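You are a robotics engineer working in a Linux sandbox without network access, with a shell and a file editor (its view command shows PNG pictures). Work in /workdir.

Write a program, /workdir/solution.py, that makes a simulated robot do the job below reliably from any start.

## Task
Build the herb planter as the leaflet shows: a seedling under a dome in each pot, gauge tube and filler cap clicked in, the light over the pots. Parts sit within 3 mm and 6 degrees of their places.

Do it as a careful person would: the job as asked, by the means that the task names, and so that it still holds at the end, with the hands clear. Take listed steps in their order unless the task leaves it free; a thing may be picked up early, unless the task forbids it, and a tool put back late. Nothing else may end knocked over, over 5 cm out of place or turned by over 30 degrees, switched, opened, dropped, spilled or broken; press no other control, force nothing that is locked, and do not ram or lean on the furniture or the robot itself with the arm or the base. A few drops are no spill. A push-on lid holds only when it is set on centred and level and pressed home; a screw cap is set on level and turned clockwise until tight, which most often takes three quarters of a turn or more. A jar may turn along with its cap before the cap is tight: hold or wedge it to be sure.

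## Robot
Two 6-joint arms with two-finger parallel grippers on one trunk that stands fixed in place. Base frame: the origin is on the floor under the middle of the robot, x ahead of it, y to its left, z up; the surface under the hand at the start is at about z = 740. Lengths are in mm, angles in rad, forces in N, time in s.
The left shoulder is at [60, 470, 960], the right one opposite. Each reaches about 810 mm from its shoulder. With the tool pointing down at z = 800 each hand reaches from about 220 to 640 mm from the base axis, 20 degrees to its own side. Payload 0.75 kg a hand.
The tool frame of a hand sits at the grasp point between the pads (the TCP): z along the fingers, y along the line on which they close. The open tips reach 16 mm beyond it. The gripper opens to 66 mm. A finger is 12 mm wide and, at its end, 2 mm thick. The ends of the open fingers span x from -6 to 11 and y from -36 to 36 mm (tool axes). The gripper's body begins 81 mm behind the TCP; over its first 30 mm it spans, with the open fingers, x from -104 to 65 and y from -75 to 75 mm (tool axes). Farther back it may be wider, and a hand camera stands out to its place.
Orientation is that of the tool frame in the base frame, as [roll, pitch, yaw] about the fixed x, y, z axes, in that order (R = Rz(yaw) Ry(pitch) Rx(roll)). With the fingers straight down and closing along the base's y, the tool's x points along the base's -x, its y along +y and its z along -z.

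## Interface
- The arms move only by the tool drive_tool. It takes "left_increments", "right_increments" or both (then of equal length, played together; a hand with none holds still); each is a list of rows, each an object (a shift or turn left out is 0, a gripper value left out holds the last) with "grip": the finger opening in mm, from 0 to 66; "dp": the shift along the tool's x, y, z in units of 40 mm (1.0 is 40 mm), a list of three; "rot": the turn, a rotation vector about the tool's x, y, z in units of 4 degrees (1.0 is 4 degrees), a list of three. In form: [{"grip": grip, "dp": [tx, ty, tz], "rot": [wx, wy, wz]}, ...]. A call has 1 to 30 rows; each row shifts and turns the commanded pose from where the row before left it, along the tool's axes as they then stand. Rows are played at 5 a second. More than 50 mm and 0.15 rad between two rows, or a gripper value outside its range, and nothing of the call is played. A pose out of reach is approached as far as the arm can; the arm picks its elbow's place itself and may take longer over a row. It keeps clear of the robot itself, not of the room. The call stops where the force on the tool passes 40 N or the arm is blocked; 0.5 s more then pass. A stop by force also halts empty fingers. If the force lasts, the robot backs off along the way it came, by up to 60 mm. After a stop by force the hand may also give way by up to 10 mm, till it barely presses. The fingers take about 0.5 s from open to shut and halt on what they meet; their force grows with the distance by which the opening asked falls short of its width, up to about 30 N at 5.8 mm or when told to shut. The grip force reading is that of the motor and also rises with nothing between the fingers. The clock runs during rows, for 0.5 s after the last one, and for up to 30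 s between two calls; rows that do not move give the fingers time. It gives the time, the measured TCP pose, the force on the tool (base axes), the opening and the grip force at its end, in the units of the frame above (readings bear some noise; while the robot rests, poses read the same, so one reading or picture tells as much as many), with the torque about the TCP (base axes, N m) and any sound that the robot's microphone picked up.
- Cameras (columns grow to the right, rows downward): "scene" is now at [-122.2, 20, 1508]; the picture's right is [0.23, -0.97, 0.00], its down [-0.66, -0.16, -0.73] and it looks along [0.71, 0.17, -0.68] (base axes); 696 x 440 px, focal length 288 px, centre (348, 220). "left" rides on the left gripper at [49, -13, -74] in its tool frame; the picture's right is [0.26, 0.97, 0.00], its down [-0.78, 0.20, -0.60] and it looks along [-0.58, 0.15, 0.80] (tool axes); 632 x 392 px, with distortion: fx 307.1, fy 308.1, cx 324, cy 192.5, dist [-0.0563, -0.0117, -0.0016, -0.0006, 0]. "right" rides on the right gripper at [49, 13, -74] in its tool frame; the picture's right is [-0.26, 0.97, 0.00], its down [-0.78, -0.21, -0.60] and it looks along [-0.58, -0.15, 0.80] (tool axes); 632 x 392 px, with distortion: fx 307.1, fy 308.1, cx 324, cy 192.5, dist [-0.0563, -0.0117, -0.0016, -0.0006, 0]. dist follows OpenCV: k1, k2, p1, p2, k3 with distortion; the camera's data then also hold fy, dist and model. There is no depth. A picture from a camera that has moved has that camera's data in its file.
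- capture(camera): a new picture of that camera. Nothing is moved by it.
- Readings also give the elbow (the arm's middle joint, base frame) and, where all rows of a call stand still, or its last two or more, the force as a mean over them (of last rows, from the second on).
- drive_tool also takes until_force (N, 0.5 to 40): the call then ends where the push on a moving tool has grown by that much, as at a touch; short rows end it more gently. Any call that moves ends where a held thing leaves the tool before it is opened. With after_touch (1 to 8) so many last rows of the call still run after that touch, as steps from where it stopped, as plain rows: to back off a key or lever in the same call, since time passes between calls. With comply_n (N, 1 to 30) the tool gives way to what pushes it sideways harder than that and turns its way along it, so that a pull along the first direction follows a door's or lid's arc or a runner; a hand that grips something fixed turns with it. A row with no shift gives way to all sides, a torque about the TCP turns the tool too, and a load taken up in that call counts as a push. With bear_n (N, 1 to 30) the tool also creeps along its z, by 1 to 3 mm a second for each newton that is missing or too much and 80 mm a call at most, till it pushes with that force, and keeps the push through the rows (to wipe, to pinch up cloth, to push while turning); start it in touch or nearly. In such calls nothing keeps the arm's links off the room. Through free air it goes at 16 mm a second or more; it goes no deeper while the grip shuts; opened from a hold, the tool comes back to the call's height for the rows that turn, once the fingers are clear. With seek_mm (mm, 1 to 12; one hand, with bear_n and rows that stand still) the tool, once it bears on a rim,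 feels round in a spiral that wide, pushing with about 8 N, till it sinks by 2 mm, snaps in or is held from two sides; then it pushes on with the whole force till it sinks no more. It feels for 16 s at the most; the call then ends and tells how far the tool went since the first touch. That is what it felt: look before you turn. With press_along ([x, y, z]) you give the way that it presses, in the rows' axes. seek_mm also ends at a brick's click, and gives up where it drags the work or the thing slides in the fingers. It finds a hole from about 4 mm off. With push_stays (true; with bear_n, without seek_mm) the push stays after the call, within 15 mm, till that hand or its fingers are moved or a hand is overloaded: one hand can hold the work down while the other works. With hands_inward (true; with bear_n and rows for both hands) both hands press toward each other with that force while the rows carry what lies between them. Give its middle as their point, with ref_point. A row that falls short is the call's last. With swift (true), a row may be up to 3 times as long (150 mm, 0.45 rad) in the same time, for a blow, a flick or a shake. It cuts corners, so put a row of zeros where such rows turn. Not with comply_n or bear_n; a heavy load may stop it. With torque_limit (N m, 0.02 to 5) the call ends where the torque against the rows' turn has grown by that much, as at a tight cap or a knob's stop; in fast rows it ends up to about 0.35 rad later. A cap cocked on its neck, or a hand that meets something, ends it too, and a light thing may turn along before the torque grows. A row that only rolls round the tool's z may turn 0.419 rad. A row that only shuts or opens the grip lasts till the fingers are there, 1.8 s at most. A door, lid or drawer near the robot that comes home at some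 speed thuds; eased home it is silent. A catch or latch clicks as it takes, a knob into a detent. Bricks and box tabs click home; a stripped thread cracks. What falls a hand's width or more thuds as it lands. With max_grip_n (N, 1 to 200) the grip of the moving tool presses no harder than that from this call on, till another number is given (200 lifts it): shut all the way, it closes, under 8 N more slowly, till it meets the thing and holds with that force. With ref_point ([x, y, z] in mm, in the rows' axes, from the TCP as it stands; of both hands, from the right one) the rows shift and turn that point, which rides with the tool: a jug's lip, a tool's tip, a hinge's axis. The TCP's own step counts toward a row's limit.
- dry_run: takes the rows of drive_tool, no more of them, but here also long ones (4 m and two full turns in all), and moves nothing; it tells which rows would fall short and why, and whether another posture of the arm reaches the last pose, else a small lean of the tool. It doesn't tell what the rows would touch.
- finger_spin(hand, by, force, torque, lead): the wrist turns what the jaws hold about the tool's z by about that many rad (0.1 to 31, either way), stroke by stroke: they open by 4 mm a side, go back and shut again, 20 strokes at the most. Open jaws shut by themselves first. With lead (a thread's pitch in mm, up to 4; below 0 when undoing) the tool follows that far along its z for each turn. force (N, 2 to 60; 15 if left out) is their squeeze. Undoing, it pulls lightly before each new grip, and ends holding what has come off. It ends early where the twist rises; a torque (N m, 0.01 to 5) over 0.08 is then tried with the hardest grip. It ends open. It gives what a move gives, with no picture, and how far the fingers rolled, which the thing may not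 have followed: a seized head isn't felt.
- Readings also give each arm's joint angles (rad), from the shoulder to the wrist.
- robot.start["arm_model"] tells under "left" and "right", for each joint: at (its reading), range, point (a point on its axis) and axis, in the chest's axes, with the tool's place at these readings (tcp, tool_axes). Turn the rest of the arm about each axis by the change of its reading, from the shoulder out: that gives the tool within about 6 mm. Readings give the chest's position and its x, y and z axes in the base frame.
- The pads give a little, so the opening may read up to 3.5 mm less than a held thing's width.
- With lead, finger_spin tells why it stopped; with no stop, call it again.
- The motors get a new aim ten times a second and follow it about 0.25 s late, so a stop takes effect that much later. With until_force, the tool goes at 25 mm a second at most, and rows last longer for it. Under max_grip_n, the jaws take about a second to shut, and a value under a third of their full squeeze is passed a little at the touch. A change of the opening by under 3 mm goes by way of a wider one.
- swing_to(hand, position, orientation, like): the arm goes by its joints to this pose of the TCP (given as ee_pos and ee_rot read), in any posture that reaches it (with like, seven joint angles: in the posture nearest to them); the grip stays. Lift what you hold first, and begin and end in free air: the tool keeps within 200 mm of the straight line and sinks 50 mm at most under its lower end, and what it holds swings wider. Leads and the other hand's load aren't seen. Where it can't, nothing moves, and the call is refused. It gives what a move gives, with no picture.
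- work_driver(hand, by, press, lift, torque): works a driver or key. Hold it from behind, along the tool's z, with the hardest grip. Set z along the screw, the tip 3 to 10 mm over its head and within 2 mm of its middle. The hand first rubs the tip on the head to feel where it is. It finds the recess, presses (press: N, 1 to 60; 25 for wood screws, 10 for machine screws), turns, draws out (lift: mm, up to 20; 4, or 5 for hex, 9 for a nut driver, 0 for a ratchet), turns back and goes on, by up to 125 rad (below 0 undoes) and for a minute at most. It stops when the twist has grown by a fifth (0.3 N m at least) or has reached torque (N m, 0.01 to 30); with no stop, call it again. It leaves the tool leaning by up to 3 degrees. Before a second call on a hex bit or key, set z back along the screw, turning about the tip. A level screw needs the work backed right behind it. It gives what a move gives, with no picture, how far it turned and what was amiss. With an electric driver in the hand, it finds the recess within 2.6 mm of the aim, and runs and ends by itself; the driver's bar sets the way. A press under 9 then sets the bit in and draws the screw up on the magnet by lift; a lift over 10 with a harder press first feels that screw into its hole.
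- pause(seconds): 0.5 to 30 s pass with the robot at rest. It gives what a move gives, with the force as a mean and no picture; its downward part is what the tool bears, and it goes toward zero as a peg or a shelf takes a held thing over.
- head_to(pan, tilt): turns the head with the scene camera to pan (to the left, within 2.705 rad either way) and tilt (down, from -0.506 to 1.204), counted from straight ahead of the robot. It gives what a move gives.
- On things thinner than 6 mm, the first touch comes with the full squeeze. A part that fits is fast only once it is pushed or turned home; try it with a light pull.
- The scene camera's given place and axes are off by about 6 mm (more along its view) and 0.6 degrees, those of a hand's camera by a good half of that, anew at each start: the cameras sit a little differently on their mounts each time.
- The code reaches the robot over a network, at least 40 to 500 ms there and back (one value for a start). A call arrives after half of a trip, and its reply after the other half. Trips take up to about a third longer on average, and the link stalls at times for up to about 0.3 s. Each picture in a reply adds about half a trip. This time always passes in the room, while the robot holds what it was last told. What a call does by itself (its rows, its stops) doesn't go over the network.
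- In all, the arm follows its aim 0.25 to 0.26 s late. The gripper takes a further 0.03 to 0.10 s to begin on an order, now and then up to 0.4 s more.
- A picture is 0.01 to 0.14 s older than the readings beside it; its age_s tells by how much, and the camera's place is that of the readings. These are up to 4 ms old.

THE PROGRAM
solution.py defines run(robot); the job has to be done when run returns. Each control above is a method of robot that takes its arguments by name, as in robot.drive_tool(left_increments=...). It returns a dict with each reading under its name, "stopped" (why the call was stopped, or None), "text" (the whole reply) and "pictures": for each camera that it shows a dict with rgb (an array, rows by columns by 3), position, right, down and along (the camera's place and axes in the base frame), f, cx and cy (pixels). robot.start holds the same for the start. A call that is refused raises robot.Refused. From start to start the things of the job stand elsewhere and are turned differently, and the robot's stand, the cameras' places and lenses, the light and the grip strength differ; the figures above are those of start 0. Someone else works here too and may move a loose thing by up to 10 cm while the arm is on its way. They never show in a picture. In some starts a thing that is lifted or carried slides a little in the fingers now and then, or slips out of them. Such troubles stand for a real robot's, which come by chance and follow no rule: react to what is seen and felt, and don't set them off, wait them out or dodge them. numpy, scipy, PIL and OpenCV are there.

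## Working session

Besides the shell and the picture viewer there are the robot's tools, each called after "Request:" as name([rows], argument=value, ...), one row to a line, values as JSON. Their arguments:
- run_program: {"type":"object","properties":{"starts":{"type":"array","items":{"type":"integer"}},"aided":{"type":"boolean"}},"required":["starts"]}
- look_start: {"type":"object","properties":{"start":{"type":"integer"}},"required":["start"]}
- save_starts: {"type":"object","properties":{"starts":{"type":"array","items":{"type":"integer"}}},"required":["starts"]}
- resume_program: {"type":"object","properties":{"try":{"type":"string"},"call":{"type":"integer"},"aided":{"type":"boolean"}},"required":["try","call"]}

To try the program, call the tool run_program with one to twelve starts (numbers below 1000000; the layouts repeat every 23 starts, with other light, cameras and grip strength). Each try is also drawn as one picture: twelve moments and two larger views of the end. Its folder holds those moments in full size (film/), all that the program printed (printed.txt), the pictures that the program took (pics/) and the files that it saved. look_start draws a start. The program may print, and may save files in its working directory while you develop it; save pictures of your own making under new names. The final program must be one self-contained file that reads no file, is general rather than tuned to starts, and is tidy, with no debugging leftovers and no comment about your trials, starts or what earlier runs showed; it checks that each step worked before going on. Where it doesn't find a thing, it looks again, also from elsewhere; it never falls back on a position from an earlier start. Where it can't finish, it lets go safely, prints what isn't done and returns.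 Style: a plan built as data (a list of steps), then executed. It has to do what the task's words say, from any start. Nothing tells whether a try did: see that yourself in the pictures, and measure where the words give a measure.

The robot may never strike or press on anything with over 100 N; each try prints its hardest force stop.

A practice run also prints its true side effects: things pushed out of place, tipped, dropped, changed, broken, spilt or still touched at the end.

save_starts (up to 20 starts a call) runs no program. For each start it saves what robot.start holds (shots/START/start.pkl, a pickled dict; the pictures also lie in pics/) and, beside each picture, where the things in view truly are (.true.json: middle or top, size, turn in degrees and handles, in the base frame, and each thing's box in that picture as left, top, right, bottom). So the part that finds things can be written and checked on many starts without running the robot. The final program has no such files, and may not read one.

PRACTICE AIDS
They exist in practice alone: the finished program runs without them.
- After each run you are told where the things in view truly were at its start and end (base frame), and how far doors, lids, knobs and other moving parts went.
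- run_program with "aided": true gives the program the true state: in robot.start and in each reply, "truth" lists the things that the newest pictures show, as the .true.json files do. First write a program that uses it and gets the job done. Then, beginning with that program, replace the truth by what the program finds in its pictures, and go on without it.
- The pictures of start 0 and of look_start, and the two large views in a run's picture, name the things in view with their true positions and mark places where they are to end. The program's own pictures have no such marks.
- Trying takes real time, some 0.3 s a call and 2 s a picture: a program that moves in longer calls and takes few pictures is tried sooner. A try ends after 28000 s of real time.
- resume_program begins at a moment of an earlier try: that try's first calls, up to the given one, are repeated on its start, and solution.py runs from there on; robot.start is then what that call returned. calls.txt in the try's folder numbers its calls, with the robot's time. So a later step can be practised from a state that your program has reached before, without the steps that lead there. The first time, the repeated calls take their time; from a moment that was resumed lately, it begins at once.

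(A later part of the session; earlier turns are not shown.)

Request:
run_program(starts=[92,93,94,95,96,98,99,108,109,111])

```text
start 92: the program ran to its end; ended at 1310 s after 635 calls; force stops 0; side effects: none; picture: runs/037_start92/film.png
truly, at the start (base frame, mm): planter trough middle [522.0, -31.0, 770.0], turned -91.0 degrees; planter deck middle [480.0, 384.0, 763.0], turned 180.0 degrees; seedling pot middle [376.0, -125.0, 766.0], turned -120.0 degrees; basil seedling middle [608.0, -379.0, 780.0], turned -98.0 degrees; seedling dome middle [538.0, -281.0, 765.0], turned -110.0 degrees; seedling pot middle [752.0, -350.0, 766.0], turned -96.0 degrees; basil seedling middle [295.0, -207.0, 776.0], turned -163.0 degrees; seedling dome middle [522.0, -570.0, 761.0], turned 11.0 degrees; seedling pot middle [385.0, 115.0, 766.0], turned 65.0 degrees; basil seedling middle [407.0, -316.0, 780.0], turned 133.0 degrees; seedling dome middle [368.0, -250.0, 765.0], turned -9.0 degrees; seedling pot middle [618.0, -304.0, 770.0], turned 21.0 degrees; basil seedling middle [633.0, -111.0, 776.0], turned -130.0 degrees; seedling dome middle [426.0, -395.0, 765.0], turned -2.0 degrees; level float middle [568.0, -444.0, 788.0], turned -91.0 degrees; light post middle [604.0, 250.0, 809.0], turned -90.0 degrees
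truly, at the end (base frame, mm): planter trough middle [351.0, -13.0, 770.0], turned -91.0 degrees; planter deck middle [351.0, -12.0, 812.0], turned -90.0 degrees; seedling pot middle [329.0, 24.0, 789.0], turned -89.0 degrees; basil seedling middle [329.0, 96.0, 802.0], turned -66.0 degrees; seedling dome middle [330.0, 96.0, 829.0], turned -38.0 degrees; seedling pot middle [328.0, -121.0, 789.0], turned -110.0 degrees; basil seedling middle [328.0, -48.0, 802.0], turned -161.0 degrees; seedling dome middle [329.0, 24.0, 829.0], turned 69.0 degrees; seedling pot middle [329.0, 96.0, 789.0], turned 62.0 degrees; basil seedling middle [329.0, 24.0, 802.0], turned -169.0 degrees; seedling dome middle [328.0, -49.0, 829.0], turned 4.0 degrees; seedling pot middle [329.0, -49.0, 789.0], turned 51.0 degrees; basil seedling middle [329.0, -121.0, 802.0], turned -145.0 degrees; seedling dome middle [327.0, -121.0, 829.0], turned 28.0 degrees; light post middle [389.0, -13.0, 870.0], turned 180.0 degrees; grow light middle [356.0, -12.0, 925.0], turned -90.0 degrees
Trying again, since the pot is not where it was.
The planter is built.

start 93: the program ran to its end; ended at 1406 s after 675 calls; force stops 0; side effects: none; picture: runs/037_start93/film.png
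truly, at the start (base frame, mm): planter trough middle [508.0, 68.0, 770.0], turned -83.0 degrees; planter deck middle [567.0, 524.0, 765.0], turned -169.0 degrees; seedling pot middle [428.0, -346.0, 770.0], turned -107.0 degrees; basil seedling middle [386.0, -69.0, 776.0], turned -153.0 degrees; seedling dome middle [393.0, -217.0, 765.0], turned 134.0 degrees; seedling pot middle [445.0, -146.0, 770.0], turned -90.0 degrees; basil seedling middle [646.0, -5.0, 776.0], turned 132.0 degrees; seedling dome middle [530.0, -225.0, 765.0], turned 102.0 degrees; seedling pot middle [731.0, -292.0, 766.0], turned 22.0 degrees; basil seedling middle [758.0, -189.0, 776.0], turned 89.0 degrees; seedling dome middle [453.0, -474.0, 761.0], turned -55.0 degrees; seedling pot middle [368.0, 95.0, 766.0], turned 90.0 degrees; basil seedling middle [621.0, -347.0, 780.0], turned 80.0 degrees; seedling dome middle [605.0, -221.0, 765.0], turned -90.0 degrees; level float middle [565.0, -340.0, 788.0], turned -90.0 degrees; light post middle [603.0, 367.0, 809.0], turned -84.0 degrees
truly, at the end (base frame, mm): planter trough middle [347.0, 58.0, 770.0], turned -89.0 degrees; planter deck middle [347.0, 58.0, 812.0], turned -89.0 degrees; seedling pot middle [325.0, 21.0, 789.0], turned -47.0 degrees; basil seedling middle [324.0, 94.0, 802.0], turned -105.0 degrees; seedling dome middle [325.0, 21.0, 829.0], turned 178.0 degrees; seedling pot middle [324.0, 94.0, 789.0], turned -59.0 degrees; basil seedling middle [324.0, 22.0, 802.0], turned 132.0 degrees; seedling dome middle [324.0, 94.0, 829.0], turned 100.0 degrees; seedling pot middle [326.0, -50.0, 789.0], turned 23.0 degrees; basil seedling middle [326.0, -49.0, 802.0], turned 151.0 degrees; seedling dome middle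 [326.0, -50.0, 829.0], turned -24.0 degrees; seedling pot middle [322.0, 166.0, 789.0], turned 102.0 degrees; basil seedling middle [322.0, 165.0, 802.0], turned 81.0 degrees; seedling dome middle [323.0, 166.0, 829.0], turned -15.0 degrees; level float middle [386.0, -54.0, 790.0], turned -59.0 degrees; light post middle [385.0, 59.0, 870.0], turned -179.0 degrees
Trying again, since something is in the way of the right hand.
The planter is built.

start 94: the program ran to its end; ended at 1479 s after 649 calls; force stops 0; side effects: none; picture: runs/037_start94/film.png
truly, at the start (base frame, mm): planter trough middle [450.0, 67.0, 770.0], turned -92.0 degrees; planter deck middle [444.0, 445.0, 763.0], turned -179.0 degrees; seedling pot middle [478.0, -243.0, 770.0], turned -99.0 degrees; basil seedling middle [335.0, -458.0, 776.0], turned 159.0 degrees; seedling dome middle [505.0, -451.0, 761.0], turned -37.0 degrees; seedling pot middle [272.0, -84.0, 766.0], turned 73.0 degrees; basil seedling middle [250.0, -474.0, 776.0], turned 134.0 degrees; seedling dome middle [584.0, 4.0, 761.0], turned -154.0 degrees; seedling pot middle [321.0, 54.0, 766.0], turned 149.0 degrees; basil seedling middle [573.0, -226.0, 780.0], turned -109.0 degrees; seedling dome middle [693.0, -455.0, 761.0], turned 29.0 degrees; seedling pot middle [588.0, 128.0, 766.0], turned 33.0 degrees; basil seedling middle [363.0, -295.0, 780.0], turned -141.0 degrees; seedling dome middle [341.0, -91.0, 761.0], turned -179.0 degrees; level float middle [515.0, -390.0, 788.0], turned -90.0 degrees; light post middle [571.0, 313.0, 809.0], turned -89.0 degrees
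truly, at the end (base frame, mm): planter trough middle [400.0, -9.0, 770.0], turned -32.0 degrees; planter deck middle [400.0, -9.0, 812.0], turned -32.0 degrees; seedling pot middle [479.0, -86.0, 789.0], turned -75.0 degrees; basil seedling middle [296.0, 29.0, 802.0], turned -85.0 degrees; seedling dome middle [418.0, -47.0, 829.0], turned -51.0 degrees; seedling pot middle [418.0, -48.0, 789.0], turned 74.0 degrees; basil seedling middle [358.0, -11.0, 802.0], turned -31.0 degrees; seedling dome middle [357.0, -9.0, 829.0], turned 172.0 degrees; seedling pot middle [357.0, -10.0, 789.0], turned 140.0 degrees; basil seedling middle [480.0, -85.0, 802.0], turned -98.0 degrees; seedling dome middle [297.0, 28.0, 829.0], turned 67.0 degrees; seedling pot middle [296.0, 28.0, 789.0], turned -12.0 degrees; basil seedling middle [419.0, -48.0, 802.0], turned -96.0 degrees; seedling dome middle [479.0, -85.0, 829.0], turned 167.0 degrees; light post middle [420.0, 23.0, 870.0], turned -122.0 degrees; grow light middle [402.0, -5.0, 925.0], turned -32.0 degrees
Trying again, since something is in the way of the left hand.
The planter is built.

start 95: the program ran to its end; ended at 1533 s after 759 calls; force stops 0; side effects: none; picture: runs/037_start95/film.png
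truly, at the start (base frame, mm): planter trough middle [457.0, -35.0, 770.0], turned -93.0 degrees; planter deck middle [535.0, 431.0, 763.0], turned 169.0 degrees; seedling pot middle [322.0, -76.0, 766.0], turned -122.0 degrees; basil seedling middle [525.0, -317.0, 780.0], turned 35.0 degrees; seedling dome middle [331.0, -157.0, 761.0], turned 134.0 degrees; seedling pot middle [519.0, -245.0, 770.0], turned 177.0 degrees; basil seedling middle [618.0, -555.0, 776.0], turned 73.0 degrees; seedling dome middle [600.0, -236.0, 765.0], turned 145.0 degrees; seedling pot middle [617.0, -123.0, 766.0], turned 28.0 degrees; basil seedling middle [476.0, -374.0, 780.0], turned -90.0 degrees; seedling dome middle [728.0, -397.0, 761.0], turned -113.0 degrees; seedling pot middle [411.0, -245.0, 770.0], turned 68.0 degrees; basil seedling middle [447.0, -510.0, 776.0], turned -95.0 degrees; seedling dome middle [680.0, -295.0, 761.0], turned 125.0 degrees; level float middle [565.0, -440.0, 788.0], turned -90.0 degrees; light post middle [634.0, 278.0, 809.0], turned -101.0 degrees
truly, at the end (base frame, mm): planter trough middle [448.0, 1.0, 770.0], turned -30.0 degrees; planter deck middle [448.0, 1.0, 812.0], turned -30.0 degrees; seedling pot middle [469.0, -36.0, 789.0], turned -105.0 degrees; basil seedling middle [469.0, -35.0, 802.0], turned 83.0 degrees; seedling dome middle [469.0, -35.0, 829.0], turned 179.0 degrees; seedling pot middle [530.0, -72.0, 789.0], turned -152.0 degrees; basil seedling middle [530.0, -72.0, 802.0], turned 116.0 degrees; seedling dome middle [530.0, -72.0, 829.0], turned -175.0 degrees; seedling pot middle [343.0, 36.0, 789.0], turned 15.0 degrees; basil seedling middle [406.0, 1.0, 802.0], turned -15.0 degrees; seedling dome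 middle [343.0, 36.0, 829.0], turned -84.0 degrees; seedling pot middle [406.0, 0.0, 789.0], turned 108.0 degrees; basil seedling middle [343.0, 37.0, 802.0], turned -54.0 degrees; seedling dome middle [406.0, 0.0, 829.0], turned 152.0 degrees; light post middle [468.0, 34.0, 870.0], turned -120.0 degrees; grow light middle [451.0, 5.0, 925.0], turned -30.0 degrees
Trying again, since something is in the way of the right hand.
Trying again, since the deck is not where it was.
The planter is built.

start 96: the program ran to its end; ended at 1428 s after 635 calls; force stops 0; side effects: none; picture: runs/037_start96/film.png
truly, at the start (base frame, mm): planter trough middle [495.0, 36.0, 770.0], turned -93.0 degrees; planter deck middle [459.0, 460.0, 765.0], turned -2.0 degrees; seedling pot middle [345.0, -98.0, 766.0], turned -55.0 degrees; basil seedling middle [577.0, -461.0, 776.0], turned -44.0 degrees; seedling dome middle [426.0, -343.0, 765.0], turned -154.0 degrees; seedling pot middle [572.0, -294.0, 770.0], turned 1.0 degrees; basil seedling middle [383.0, -506.0, 776.0], turned 111.0 degrees; seedling dome middle [361.0, -25.0, 761.0], turned 88.0 degrees; seedling pot middle [300.0, -179.0, 766.0], turned -4.0 degrees; basil seedling middle [608.0, -44.0, 776.0], turned 13.0 degrees; seedling dome middle [500.0, -338.0, 765.0], turned 69.0 degrees; seedling pot middle [446.0, -266.0, 770.0], turned -21.0 degrees; basil seedling middle [740.0, -431.0, 776.0], turned -55.0 degrees; seedling dome middle [783.0, -356.0, 761.0], turned -155.0 degrees; level float middle [565.0, -390.0, 788.0], turned -90.0 degrees; light post middle [612.0, 283.0, 809.0], turned -93.0 degrees
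truly, at the end (base frame, mm): planter trough middle [405.0, 17.0, 770.0], turned -60.0 degrees; planter deck middle [405.0, 17.0, 812.0], turned -60.0 degrees; seedling pot middle [368.0, 37.0, 789.0], turned -70.0 degrees; basil seedling middle [332.0, 99.0, 802.0], turned -18.0 degrees; seedling dome middle [404.0, -25.0, 829.0], turned -156.0 degrees; seedling pot middle [331.0, 99.0, 789.0], turned 61.0 degrees; basil seedling middle [369.0, 38.0, 802.0], turned 130.0 degrees; seedling dome middle [331.0, 100.0, 829.0], turned 165.0 degrees; seedling pot middle [404.0, -25.0, 789.0], turned -2.0 degrees; basil seedling middle [439.0, -87.0, 802.0], turned 30.0 degrees; seedling dome middle [368.0, 38.0, 829.0], turned 86.0 degrees; seedling pot middle [440.0, -87.0, 789.0], turned 39.0 degrees; basil seedling middle [404.0, -24.0, 802.0], turned 26.0 degrees; seedling dome middle [440.0, -87.0, 829.0], turned -79.0 degrees; level float middle [494.0, -61.0, 790.0], turned -42.0 degrees; light post middle [439.0, 35.0, 870.0], turned -150.0 degrees
Trying again, since the dome is not where it was.
The planter is built.

start 98: the program ran to its end; ended at 1348 s after 619 calls; force stops 0; side effects: none; picture: runs/037_start98/film.png
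truly, at the start (base frame, mm): planter trough middle [512.0, 18.0, 770.0], turned -90.0 degrees; planter deck middle [483.0, 443.0, 763.0], turned -179.0 degrees; seedling pot middle [530.0, -516.0, 766.0], turned -1.0 degrees; basil seedling middle [329.0, -368.0, 780.0], turned 122.0 degrees; seedling dome middle [736.0, -266.0, 761.0], turned -4.0 degrees; seedling pot middle [381.0, -138.0, 766.0], turned -99.0 degrees; basil seedling middle [567.0, -240.0, 780.0], turned 99.0 degrees; seedling dome middle [620.0, -102.0, 761.0], turned 2.0 degrees; seedling pot middle [476.0, -191.0, 770.0], turned -171.0 degrees; basil seedling middle [617.0, -1.0, 776.0], turned 28.0 degrees; seedling dome middle [575.0, -308.0, 765.0], turned 61.0 degrees; seedling pot middle [339.0, -24.0, 766.0], turned -51.0 degrees; basil seedling middle [376.0, -499.0, 776.0], turned 6.0 degrees; seedling dome middle [463.0, -459.0, 761.0], turned -19.0 degrees; level float middle [553.0, -386.0, 788.0], turned -89.0 degrees; light post middle [610.0, 312.0, 809.0], turned -89.0 degrees
truly, at the end (base frame, mm): planter trough middle [351.0, 7.0, 770.0], turned -88.0 degrees; planter deck middle [351.0, 6.0, 812.0], turned -88.0 degrees; seedling pot middle [330.0, -30.0, 789.0], turned 34.0 degrees; basil seedling middle [330.0, -29.0, 802.0], turned 155.0 degrees; seedling dome middle [331.0, -102.0, 829.0], turned -21.0 degrees; seedling pot middle [326.0, 114.0, 789.0], turned -51.0 degrees; basil seedling middle [327.0, 114.0, 802.0], turned 163.0 degrees; seedling dome middle [330.0, -30.0, 829.0], turned -11.0 degrees; seedling pot middle [331.0, -102.0, 789.0], turned -156.0 degrees; basil seedling middle [332.0, -102.0, 802.0], turned -19.0 degrees; seedling dome middle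 [326.0, 114.0, 829.0], turned 151.0 degrees; seedling pot middle [328.0, 41.0, 789.0], turned -26.0 degrees; basil seedling middle [328.0, 42.0, 802.0], turned 127.0 degrees; seedling dome middle [328.0, 42.0, 829.0], turned 73.0 degrees; level float middle [392.0, -105.0, 790.0], turned -72.0 degrees; light post middle [389.0, 8.0, 870.0], turned -179.0 degrees
Trying again, since the dome is not where it was.
The planter is built.

start 99: the program ran to its end; ended at 1093 s after 395 calls; force stops 0; side effects: none; picture: runs/037_start99/film.png
truly, at the start (base frame, mm): planter trough middle [416.0, 96.0, 770.0], turned -34.0 degrees; planter deck middle [477.0, 456.0, 763.0], turned 174.0 degrees; seedling pot middle [305.0, -94.0, 766.0], turned 111.0 degrees; basil seedling middle [354.0, -179.0, 780.0], turned -97.0 degrees; seedling dome middle [463.0, -320.0, 765.0], turned -154.0 degrees; seedling pot middle [530.0, -284.0, 770.0], turned -91.0 degrees; basil seedling middle [452.0, -510.0, 776.0], turned 120.0 degrees; seedling dome middle [516.0, -462.0, 761.0], turned 83.0 degrees; seedling pot middle [475.0, -196.0, 770.0], turned -90.0 degrees; basil seedling middle [450.0, -75.0, 776.0], turned 83.0 degrees; seedling dome middle [700.0, -301.0, 761.0], turned -70.0 degrees; seedling pot middle [556.0, -138.0, 766.0], turned -134.0 degrees; basil seedling middle [393.0, -274.0, 780.0], turned 30.0 degrees; seedling dome middle [663.0, -460.0, 761.0], turned -152.0 degrees; level float middle [515.0, -390.0, 788.0], turned -90.0 degrees; light post middle [588.0, 312.0, 809.0], turned -96.0 degrees
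truly, at the end (base frame, mm): planter trough middle [397.0, -8.0, 770.0], turned -30.0 degrees; planter deck middle [397.0, -8.0, 812.0], turned -30.0 degrees; seedling pot middle [479.0, -81.0, 789.0], turned 110.0 degrees; basil seedling middle [354.0, -179.0, 780.0], turned -97.0 degrees; seedling dome middle [463.0, -320.0, 765.0], turned -154.0 degrees; seedling pot middle [418.0, -45.0, 789.0], turned -58.0 degrees; basil seedling middle [452.0, -510.0, 776.0], turned 120.0 degrees; seedling dome middle [516.0, -462.0, 761.0], turned 83.0 degrees; seedling pot middle [528.0, -197.0, 770.0], turned -91.0 degrees; basil seedling middle [301.0, -243.0, 780.0], turned 54.0 degrees; seedling dome middle [700.0, -301.0, 761.0], turned -70.0 degrees; seedling pot middle [556.0, -138.0, 766.0], turned -134.0 degrees; basil seedling middle [393.0, -274.0, 780.0], turned 30.0 degrees; seedling dome middle [663.0, -460.0, 761.0], turned -152.0 degrees; level float middle [512.0, -32.0, 790.0], turned -89.0 degrees; light post middle [588.0, 312.0, 809.0], turned -96.0 degrees
Trying again, since the pot is not where it was.
Trying again, since the pot is not where it was.
Trying again, since something is in the way of the left hand.
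Trying again, since something is in the way of the left hand.
Trying again, since the pot is not where it was.
Trying again, since the pot is not where it was.
Trying again, since something is in the way of the left hand.
Trying again, since the pot is not where it was.
Trying again, since something is in the way of the left hand.
Trying again, since something is in the way of the left hand.
Trying again, since the pot is not where it was.
Trying again, since the pot is not where it was.
Not done: pot 1, pot 2, seedling 1, seedling 2, seedling 3, seedling 4, dome 1, dome 2, dome 3, dome 4, post, lamp

start 108: the program ran to its end; ended at 1510 s after 663 calls; force stops 0; side effects: none; picture: runs/037_start108/film.png
truly, at the start (base frame, mm): planter trough middle [381.0, 143.0, 770.0], turned 106.0 degrees; planter deck middle [485.0, 593.0, 765.0], turned 21.0 degrees; seedling pot middle [363.0, -372.0, 766.0], turned 92.0 degrees; basil seedling middle [247.0, -176.0, 776.0], turned 85.0 degrees; seedling dome middle [470.0, -405.0, 761.0], turned 84.0 degrees; seedling pot middle [467.0, -215.0, 770.0], turned -88.0 degrees; basil seedling middle [696.0, -128.0, 776.0], turned 106.0 degrees; seedling dome middle [340.0, -170.0, 765.0], turned 62.0 degrees; seedling pot middle [549.0, 149.0, 766.0], turned -67.0 degrees; basil seedling middle [292.0, -286.0, 780.0], turned 33.0 degrees; seedling dome middle [566.0, 73.0, 761.0], turned -90.0 degrees; seedling pot middle [564.0, -101.0, 770.0], turned -70.0 degrees; basil seedling middle [587.0, -414.0, 776.0], turned 83.0 degrees; seedling dome middle [687.0, -244.0, 761.0], turned -126.0 degrees; level float middle [515.0, -290.0, 788.0], turned -90.0 degrees; light post middle [565.0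, 379.0, 809.0], turned -91.0 degrees
truly, at the end (base frame, mm): planter trough middle [300.0, 112.0, 770.0], turned 89.0 degrees; planter deck middle [300.0, 112.0, 812.0], turned 89.0 degrees; seedling pot middle [320.0, 5.0, 789.0], turned 119.0 degrees; basil seedling middle [321.0, 78.0, 802.0], turned 2.0 degrees; seedling dome middle [320.0, 76.0, 829.0], turned 82.0 degrees; seedling pot middle [321.0, 76.0, 789.0], turned -77.0 degrees; basil seedling middle [321.0, 5.0, 802.0], turned -165.0 degrees; seedling dome middle [320.0, 4.0, 829.0], turned 63.0 degrees; seedling pot middle [324.0, 220.0, 789.0], turned -54.0 degrees; basil seedling middle [322.0, 147.0, 802.0], turned 2.0 degrees; seedling dome middle [323.0, 220.0, 829.0], turned -48.0 degrees; seedling pot middle [322.0, 148.0, 789.0], turned -79.0 degrees; basil seedling middle [325.0, 219.0, 802.0], turned -178.0 degrees; seedling dome middle [321.0, 149.0, 829.0], turned -79.0 degrees; level float middle [263.0, 225.0, 790.0], turned 14.0 degrees; light post middle [261.0, 113.0, 870.0], turned 179.0 degrees
The planter is built.

start 109: the program ran to its end; ended at 1362 s after 586 calls; force stops 0; side effects: planter pot1 is still touched; picture: runs/037_start109/film.png
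truly, at the start (base frame, mm): planter trough middle [465.0, 43.0, 770.0], turned -94.0 degrees; planter deck middle [414.0, 432.0, 763.0], turned 180.0 degrees; seedling pot middle [304.0, -72.0, 766.0], turned -119.0 degrees; basil seedling middle [288.0, -361.0, 780.0], turned 56.0 degrees; seedling dome middle [394.0, -527.0, 761.0], turned 103.0 degrees; seedling pot middle [285.0, 66.0, 766.0], turned 50.0 degrees; basil seedling middle [478.0, -204.0, 780.0], turned -83.0 degrees; seedling dome middle [452.0, -378.0, 765.0], turned 122.0 degrees; seedling pot middle [586.0, 27.0, 766.0], turned -91.0 degrees; basil seedling middle [396.0, -208.0, 780.0], turned -5.0 degrees; seedling dome middle [551.0, -322.0, 765.0], turned -173.0 degrees; seedling pot middle [694.0, -295.0, 766.0], turned 110.0 degrees; basil seedling middle [316.0, -225.0, 780.0], turned 173.0 degrees; seedling dome middle [571.0, -191.0, 765.0], turned 143.0 degrees; level float middle [515.0, -390.0, 788.0], turned -90.0 degrees; light post middle [538.0, 298.0, 809.0], turned -90.0 degrees
truly, at the end (base frame, mm): planter trough middle [413.0, 59.0, 770.0], turned -103.0 degrees; planter deck middle [414.0, 432.0, 763.0], turned 180.0 degrees; basil seedling middle [288.0, -361.0, 780.0], turned 56.0 degrees; seedling dome middle [394.0, -527.0, 761.0], turned 103.0 degrees; seedling pot middle [314.0, 577.0, 766.0], turned 165.0 degrees; basil seedling middle [478.0, -204.0, 780.0], turned -83.0 degrees; seedling dome middle [452.0, -378.0, 765.0], turned 122.0 degrees; seedling pot middle [586.0, 27.0, 766.0], turned -91.0 degrees; basil seedling middle [396.0, -208.0, 780.0], turned -5.0 degrees; seedling dome middle [551.0, -322.0, 765.0], turned -173.0 degrees; seedling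 pot middle [694.0, -295.0, 766.0], turned 110.0 degrees; basil seedling middle [316.0, -225.0, 780.0], turned 173.0 degrees; seedling dome middle [571.0, -191.0, 765.0], turned 143.0 degrees; level float middle [515.0, -390.0, 788.0], turned -90.0 degrees; light post middle [538.0, 298.0, 809.0], turned -90.0 degrees; grow light middle [371.0, 298.0, 757.0], turned 0.0 degrees
Trying again, since the trough is not where it was.
The pot is nowhere to be seen.
The pot is nowhere to be seen.
Not done: deck, float, filler cap, gauge tube, pot 1, pot 2, pot 3, pot 4, seedling 1, seedling 2, seedling 3, seedling 4, dome 1, dome 2, dome 3, dome 4, post, lamp

start 111: the program ran to its end; ended at 1827 s after 808 calls; force stops 0; side effects: none; picture: runs/037_start111/film.png
truly, at the start (base frame, mm): planter trough middle [473.0, 176.0, 770.0], turned 179.0 degrees; planter deck middle [494.0, 460.0, 763.0], turned 177.0 degrees; seedling pot middle [334.0, -80.0, 766.0], turned 15.0 degrees; basil seedling middle [545.0, -44.0, 776.0], turned -71.0 degrees; seedling dome middle [394.0, -408.0, 761.0], turned 44.0 degrees; seedling pot middle [461.0, -195.0, 770.0], turned 131.0 degrees; basil seedling middle [586.0, -219.0, 780.0], turned -17.0 degrees; seedling dome middle [522.0, 55.0, 761.0], turned -155.0 degrees; seedling pot middle [513.0, -284.0, 770.0], turned -39.0 degrees; basil seedling middle [585.0, 60.0, 776.0], turned -173.0 degrees; seedling dome middle [467.0, -354.0, 765.0], turned -170.0 degrees; seedling pot middle [742.0, -271.0, 766.0], turned 67.0 degrees; basil seedling middle [623.0, -70.0, 776.0], turned 173.0 degrees; seedling dome middle [477.0, -30.0, 761.0], turned -32.0 degrees; level float middle [558.0, -351.0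, 788.0], turned -91.0 degrees; light post middle [612.0, 321.0, 809.0], turned -93.0 degrees
truly, at the end (base frame, mm): planter trough middle [351.0, 55.0, 770.0], turned -90.0 degrees; planter deck middle [351.0, 55.0, 812.0], turned -90.0 degrees; seedling pot middle [329.0, 20.0, 789.0], turned 34.0 degrees; basil seedling middle [330.0, 20.0, 802.0], turned -69.0 degrees; seedling dome middle [329.0, 20.0, 829.0], turned 165.0 degrees; seedling pot middle [328.0, 164.0, 789.0], turned -158.0 degrees; basil seedling middle [329.0, 91.0, 802.0], turned 30.0 degrees; seedling dome middle [328.0, 164.0, 829.0], turned 172.0 degrees; seedling pot middle [328.0, 91.0, 789.0], turned -22.0 degrees; basil seedling middle [328.0, 165.0, 802.0], turned 137.0 degrees; seedling dome middle [328.0, 91.0, 829.0], turned -67.0 degrees; seedling pot middle [329.0, -52.0, 789.0], turned 66.0 degrees; basil seedling middle [330.0, -52.0, 802.0], turned 159.0 degrees; seedling dome middle [329.0, -53.0, 829.0], turned -116.0 degrees; level float middle [388.0, -57.0, 790.0], turned -76.0 degrees; light post middle [389.0, 56.0, 870.0], turned -180.0 degrees
Trying again, since the deck is not in its seat.
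The planter is built.
```

```bash
cd /workdir; ls; ls dev dev/src; wc -l dev/src/*.py; ls runs | tail -20
```

```text
dev
pics
runs
shots
solution.py
start0
dev:
__pycache__
b1.py
b2.py
bench.py
build.py
cache_worlds.py
deckfit.py
design.py
dims.py
dv.py
ed.py
ends.py
exp.py
final.py
harness.py
kin0.py
mock.py
mon.sh
mosaic.py
plan_draw.py
plot.py
psim.py
rel.py
rv.py
rv2.py
rv3.py
show.py
slides.py
sm.sh
sol.py
src
src_old1
src_old2
src_old3
src_old4
src_old5
src_old6
src_old7
src_old8
src_old9
stub.py
sv.py
t1.py
t10.py
t11.py
t12.py
t13.py
t14.py
t15.py
t16.py
t17.py
t18.py
t19.py
t2.py
t20.py
t21.py
t22.py
t23.py
t24.py
t3.py
t30.py
t31.py
t32.py
t33.py
t4.py
t40.py
t41.py
t5.py
t50.py
t51.py
t52.py
t53.py
t54.py
t6.py
t60.py
t61.py
t62.py
t63.py
t7.py
t74.py
t75.py
t76.py
t8.py
t88.py
t88b.py
t9.py
tcol.py
tout.py
tr.sh
vis.py
vs.py
worlds
xlib.py

dev/src:
00_head.py
10_geometry.py
20_shapes.py
25_parts.py
30_kinematics.py
40_vision.py
50_search.py
60_world.py
70_arm.py
75_plan.py
80_planning.py
90_build.py
    28 dev/src/00_head.py
    80 dev/src/10_geometry.py
   147 dev/src/20_shapes.py
    53 dev/src/25_parts.py
    82 dev/src/30_kinematics.py
   343 dev/src/40_vision.py
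   194 dev/src/50_search.py
   245 dev/src/60_world.py
   195 dev/src/70_arm.py
    19 dev/src/75_plan.py
   313 dev/src/80_planning.py
   428 dev/src/90_build.py
  2127 total
035_start84
035_start85
035_start86
035_start87
035_start88
035_start89
035_start90
035_start91
035_start97
036_start88
037_start108
037_start109
037_start111
037_start92
037_start93
037_start94
037_start95
037_start96
037_start98
037_start99
```

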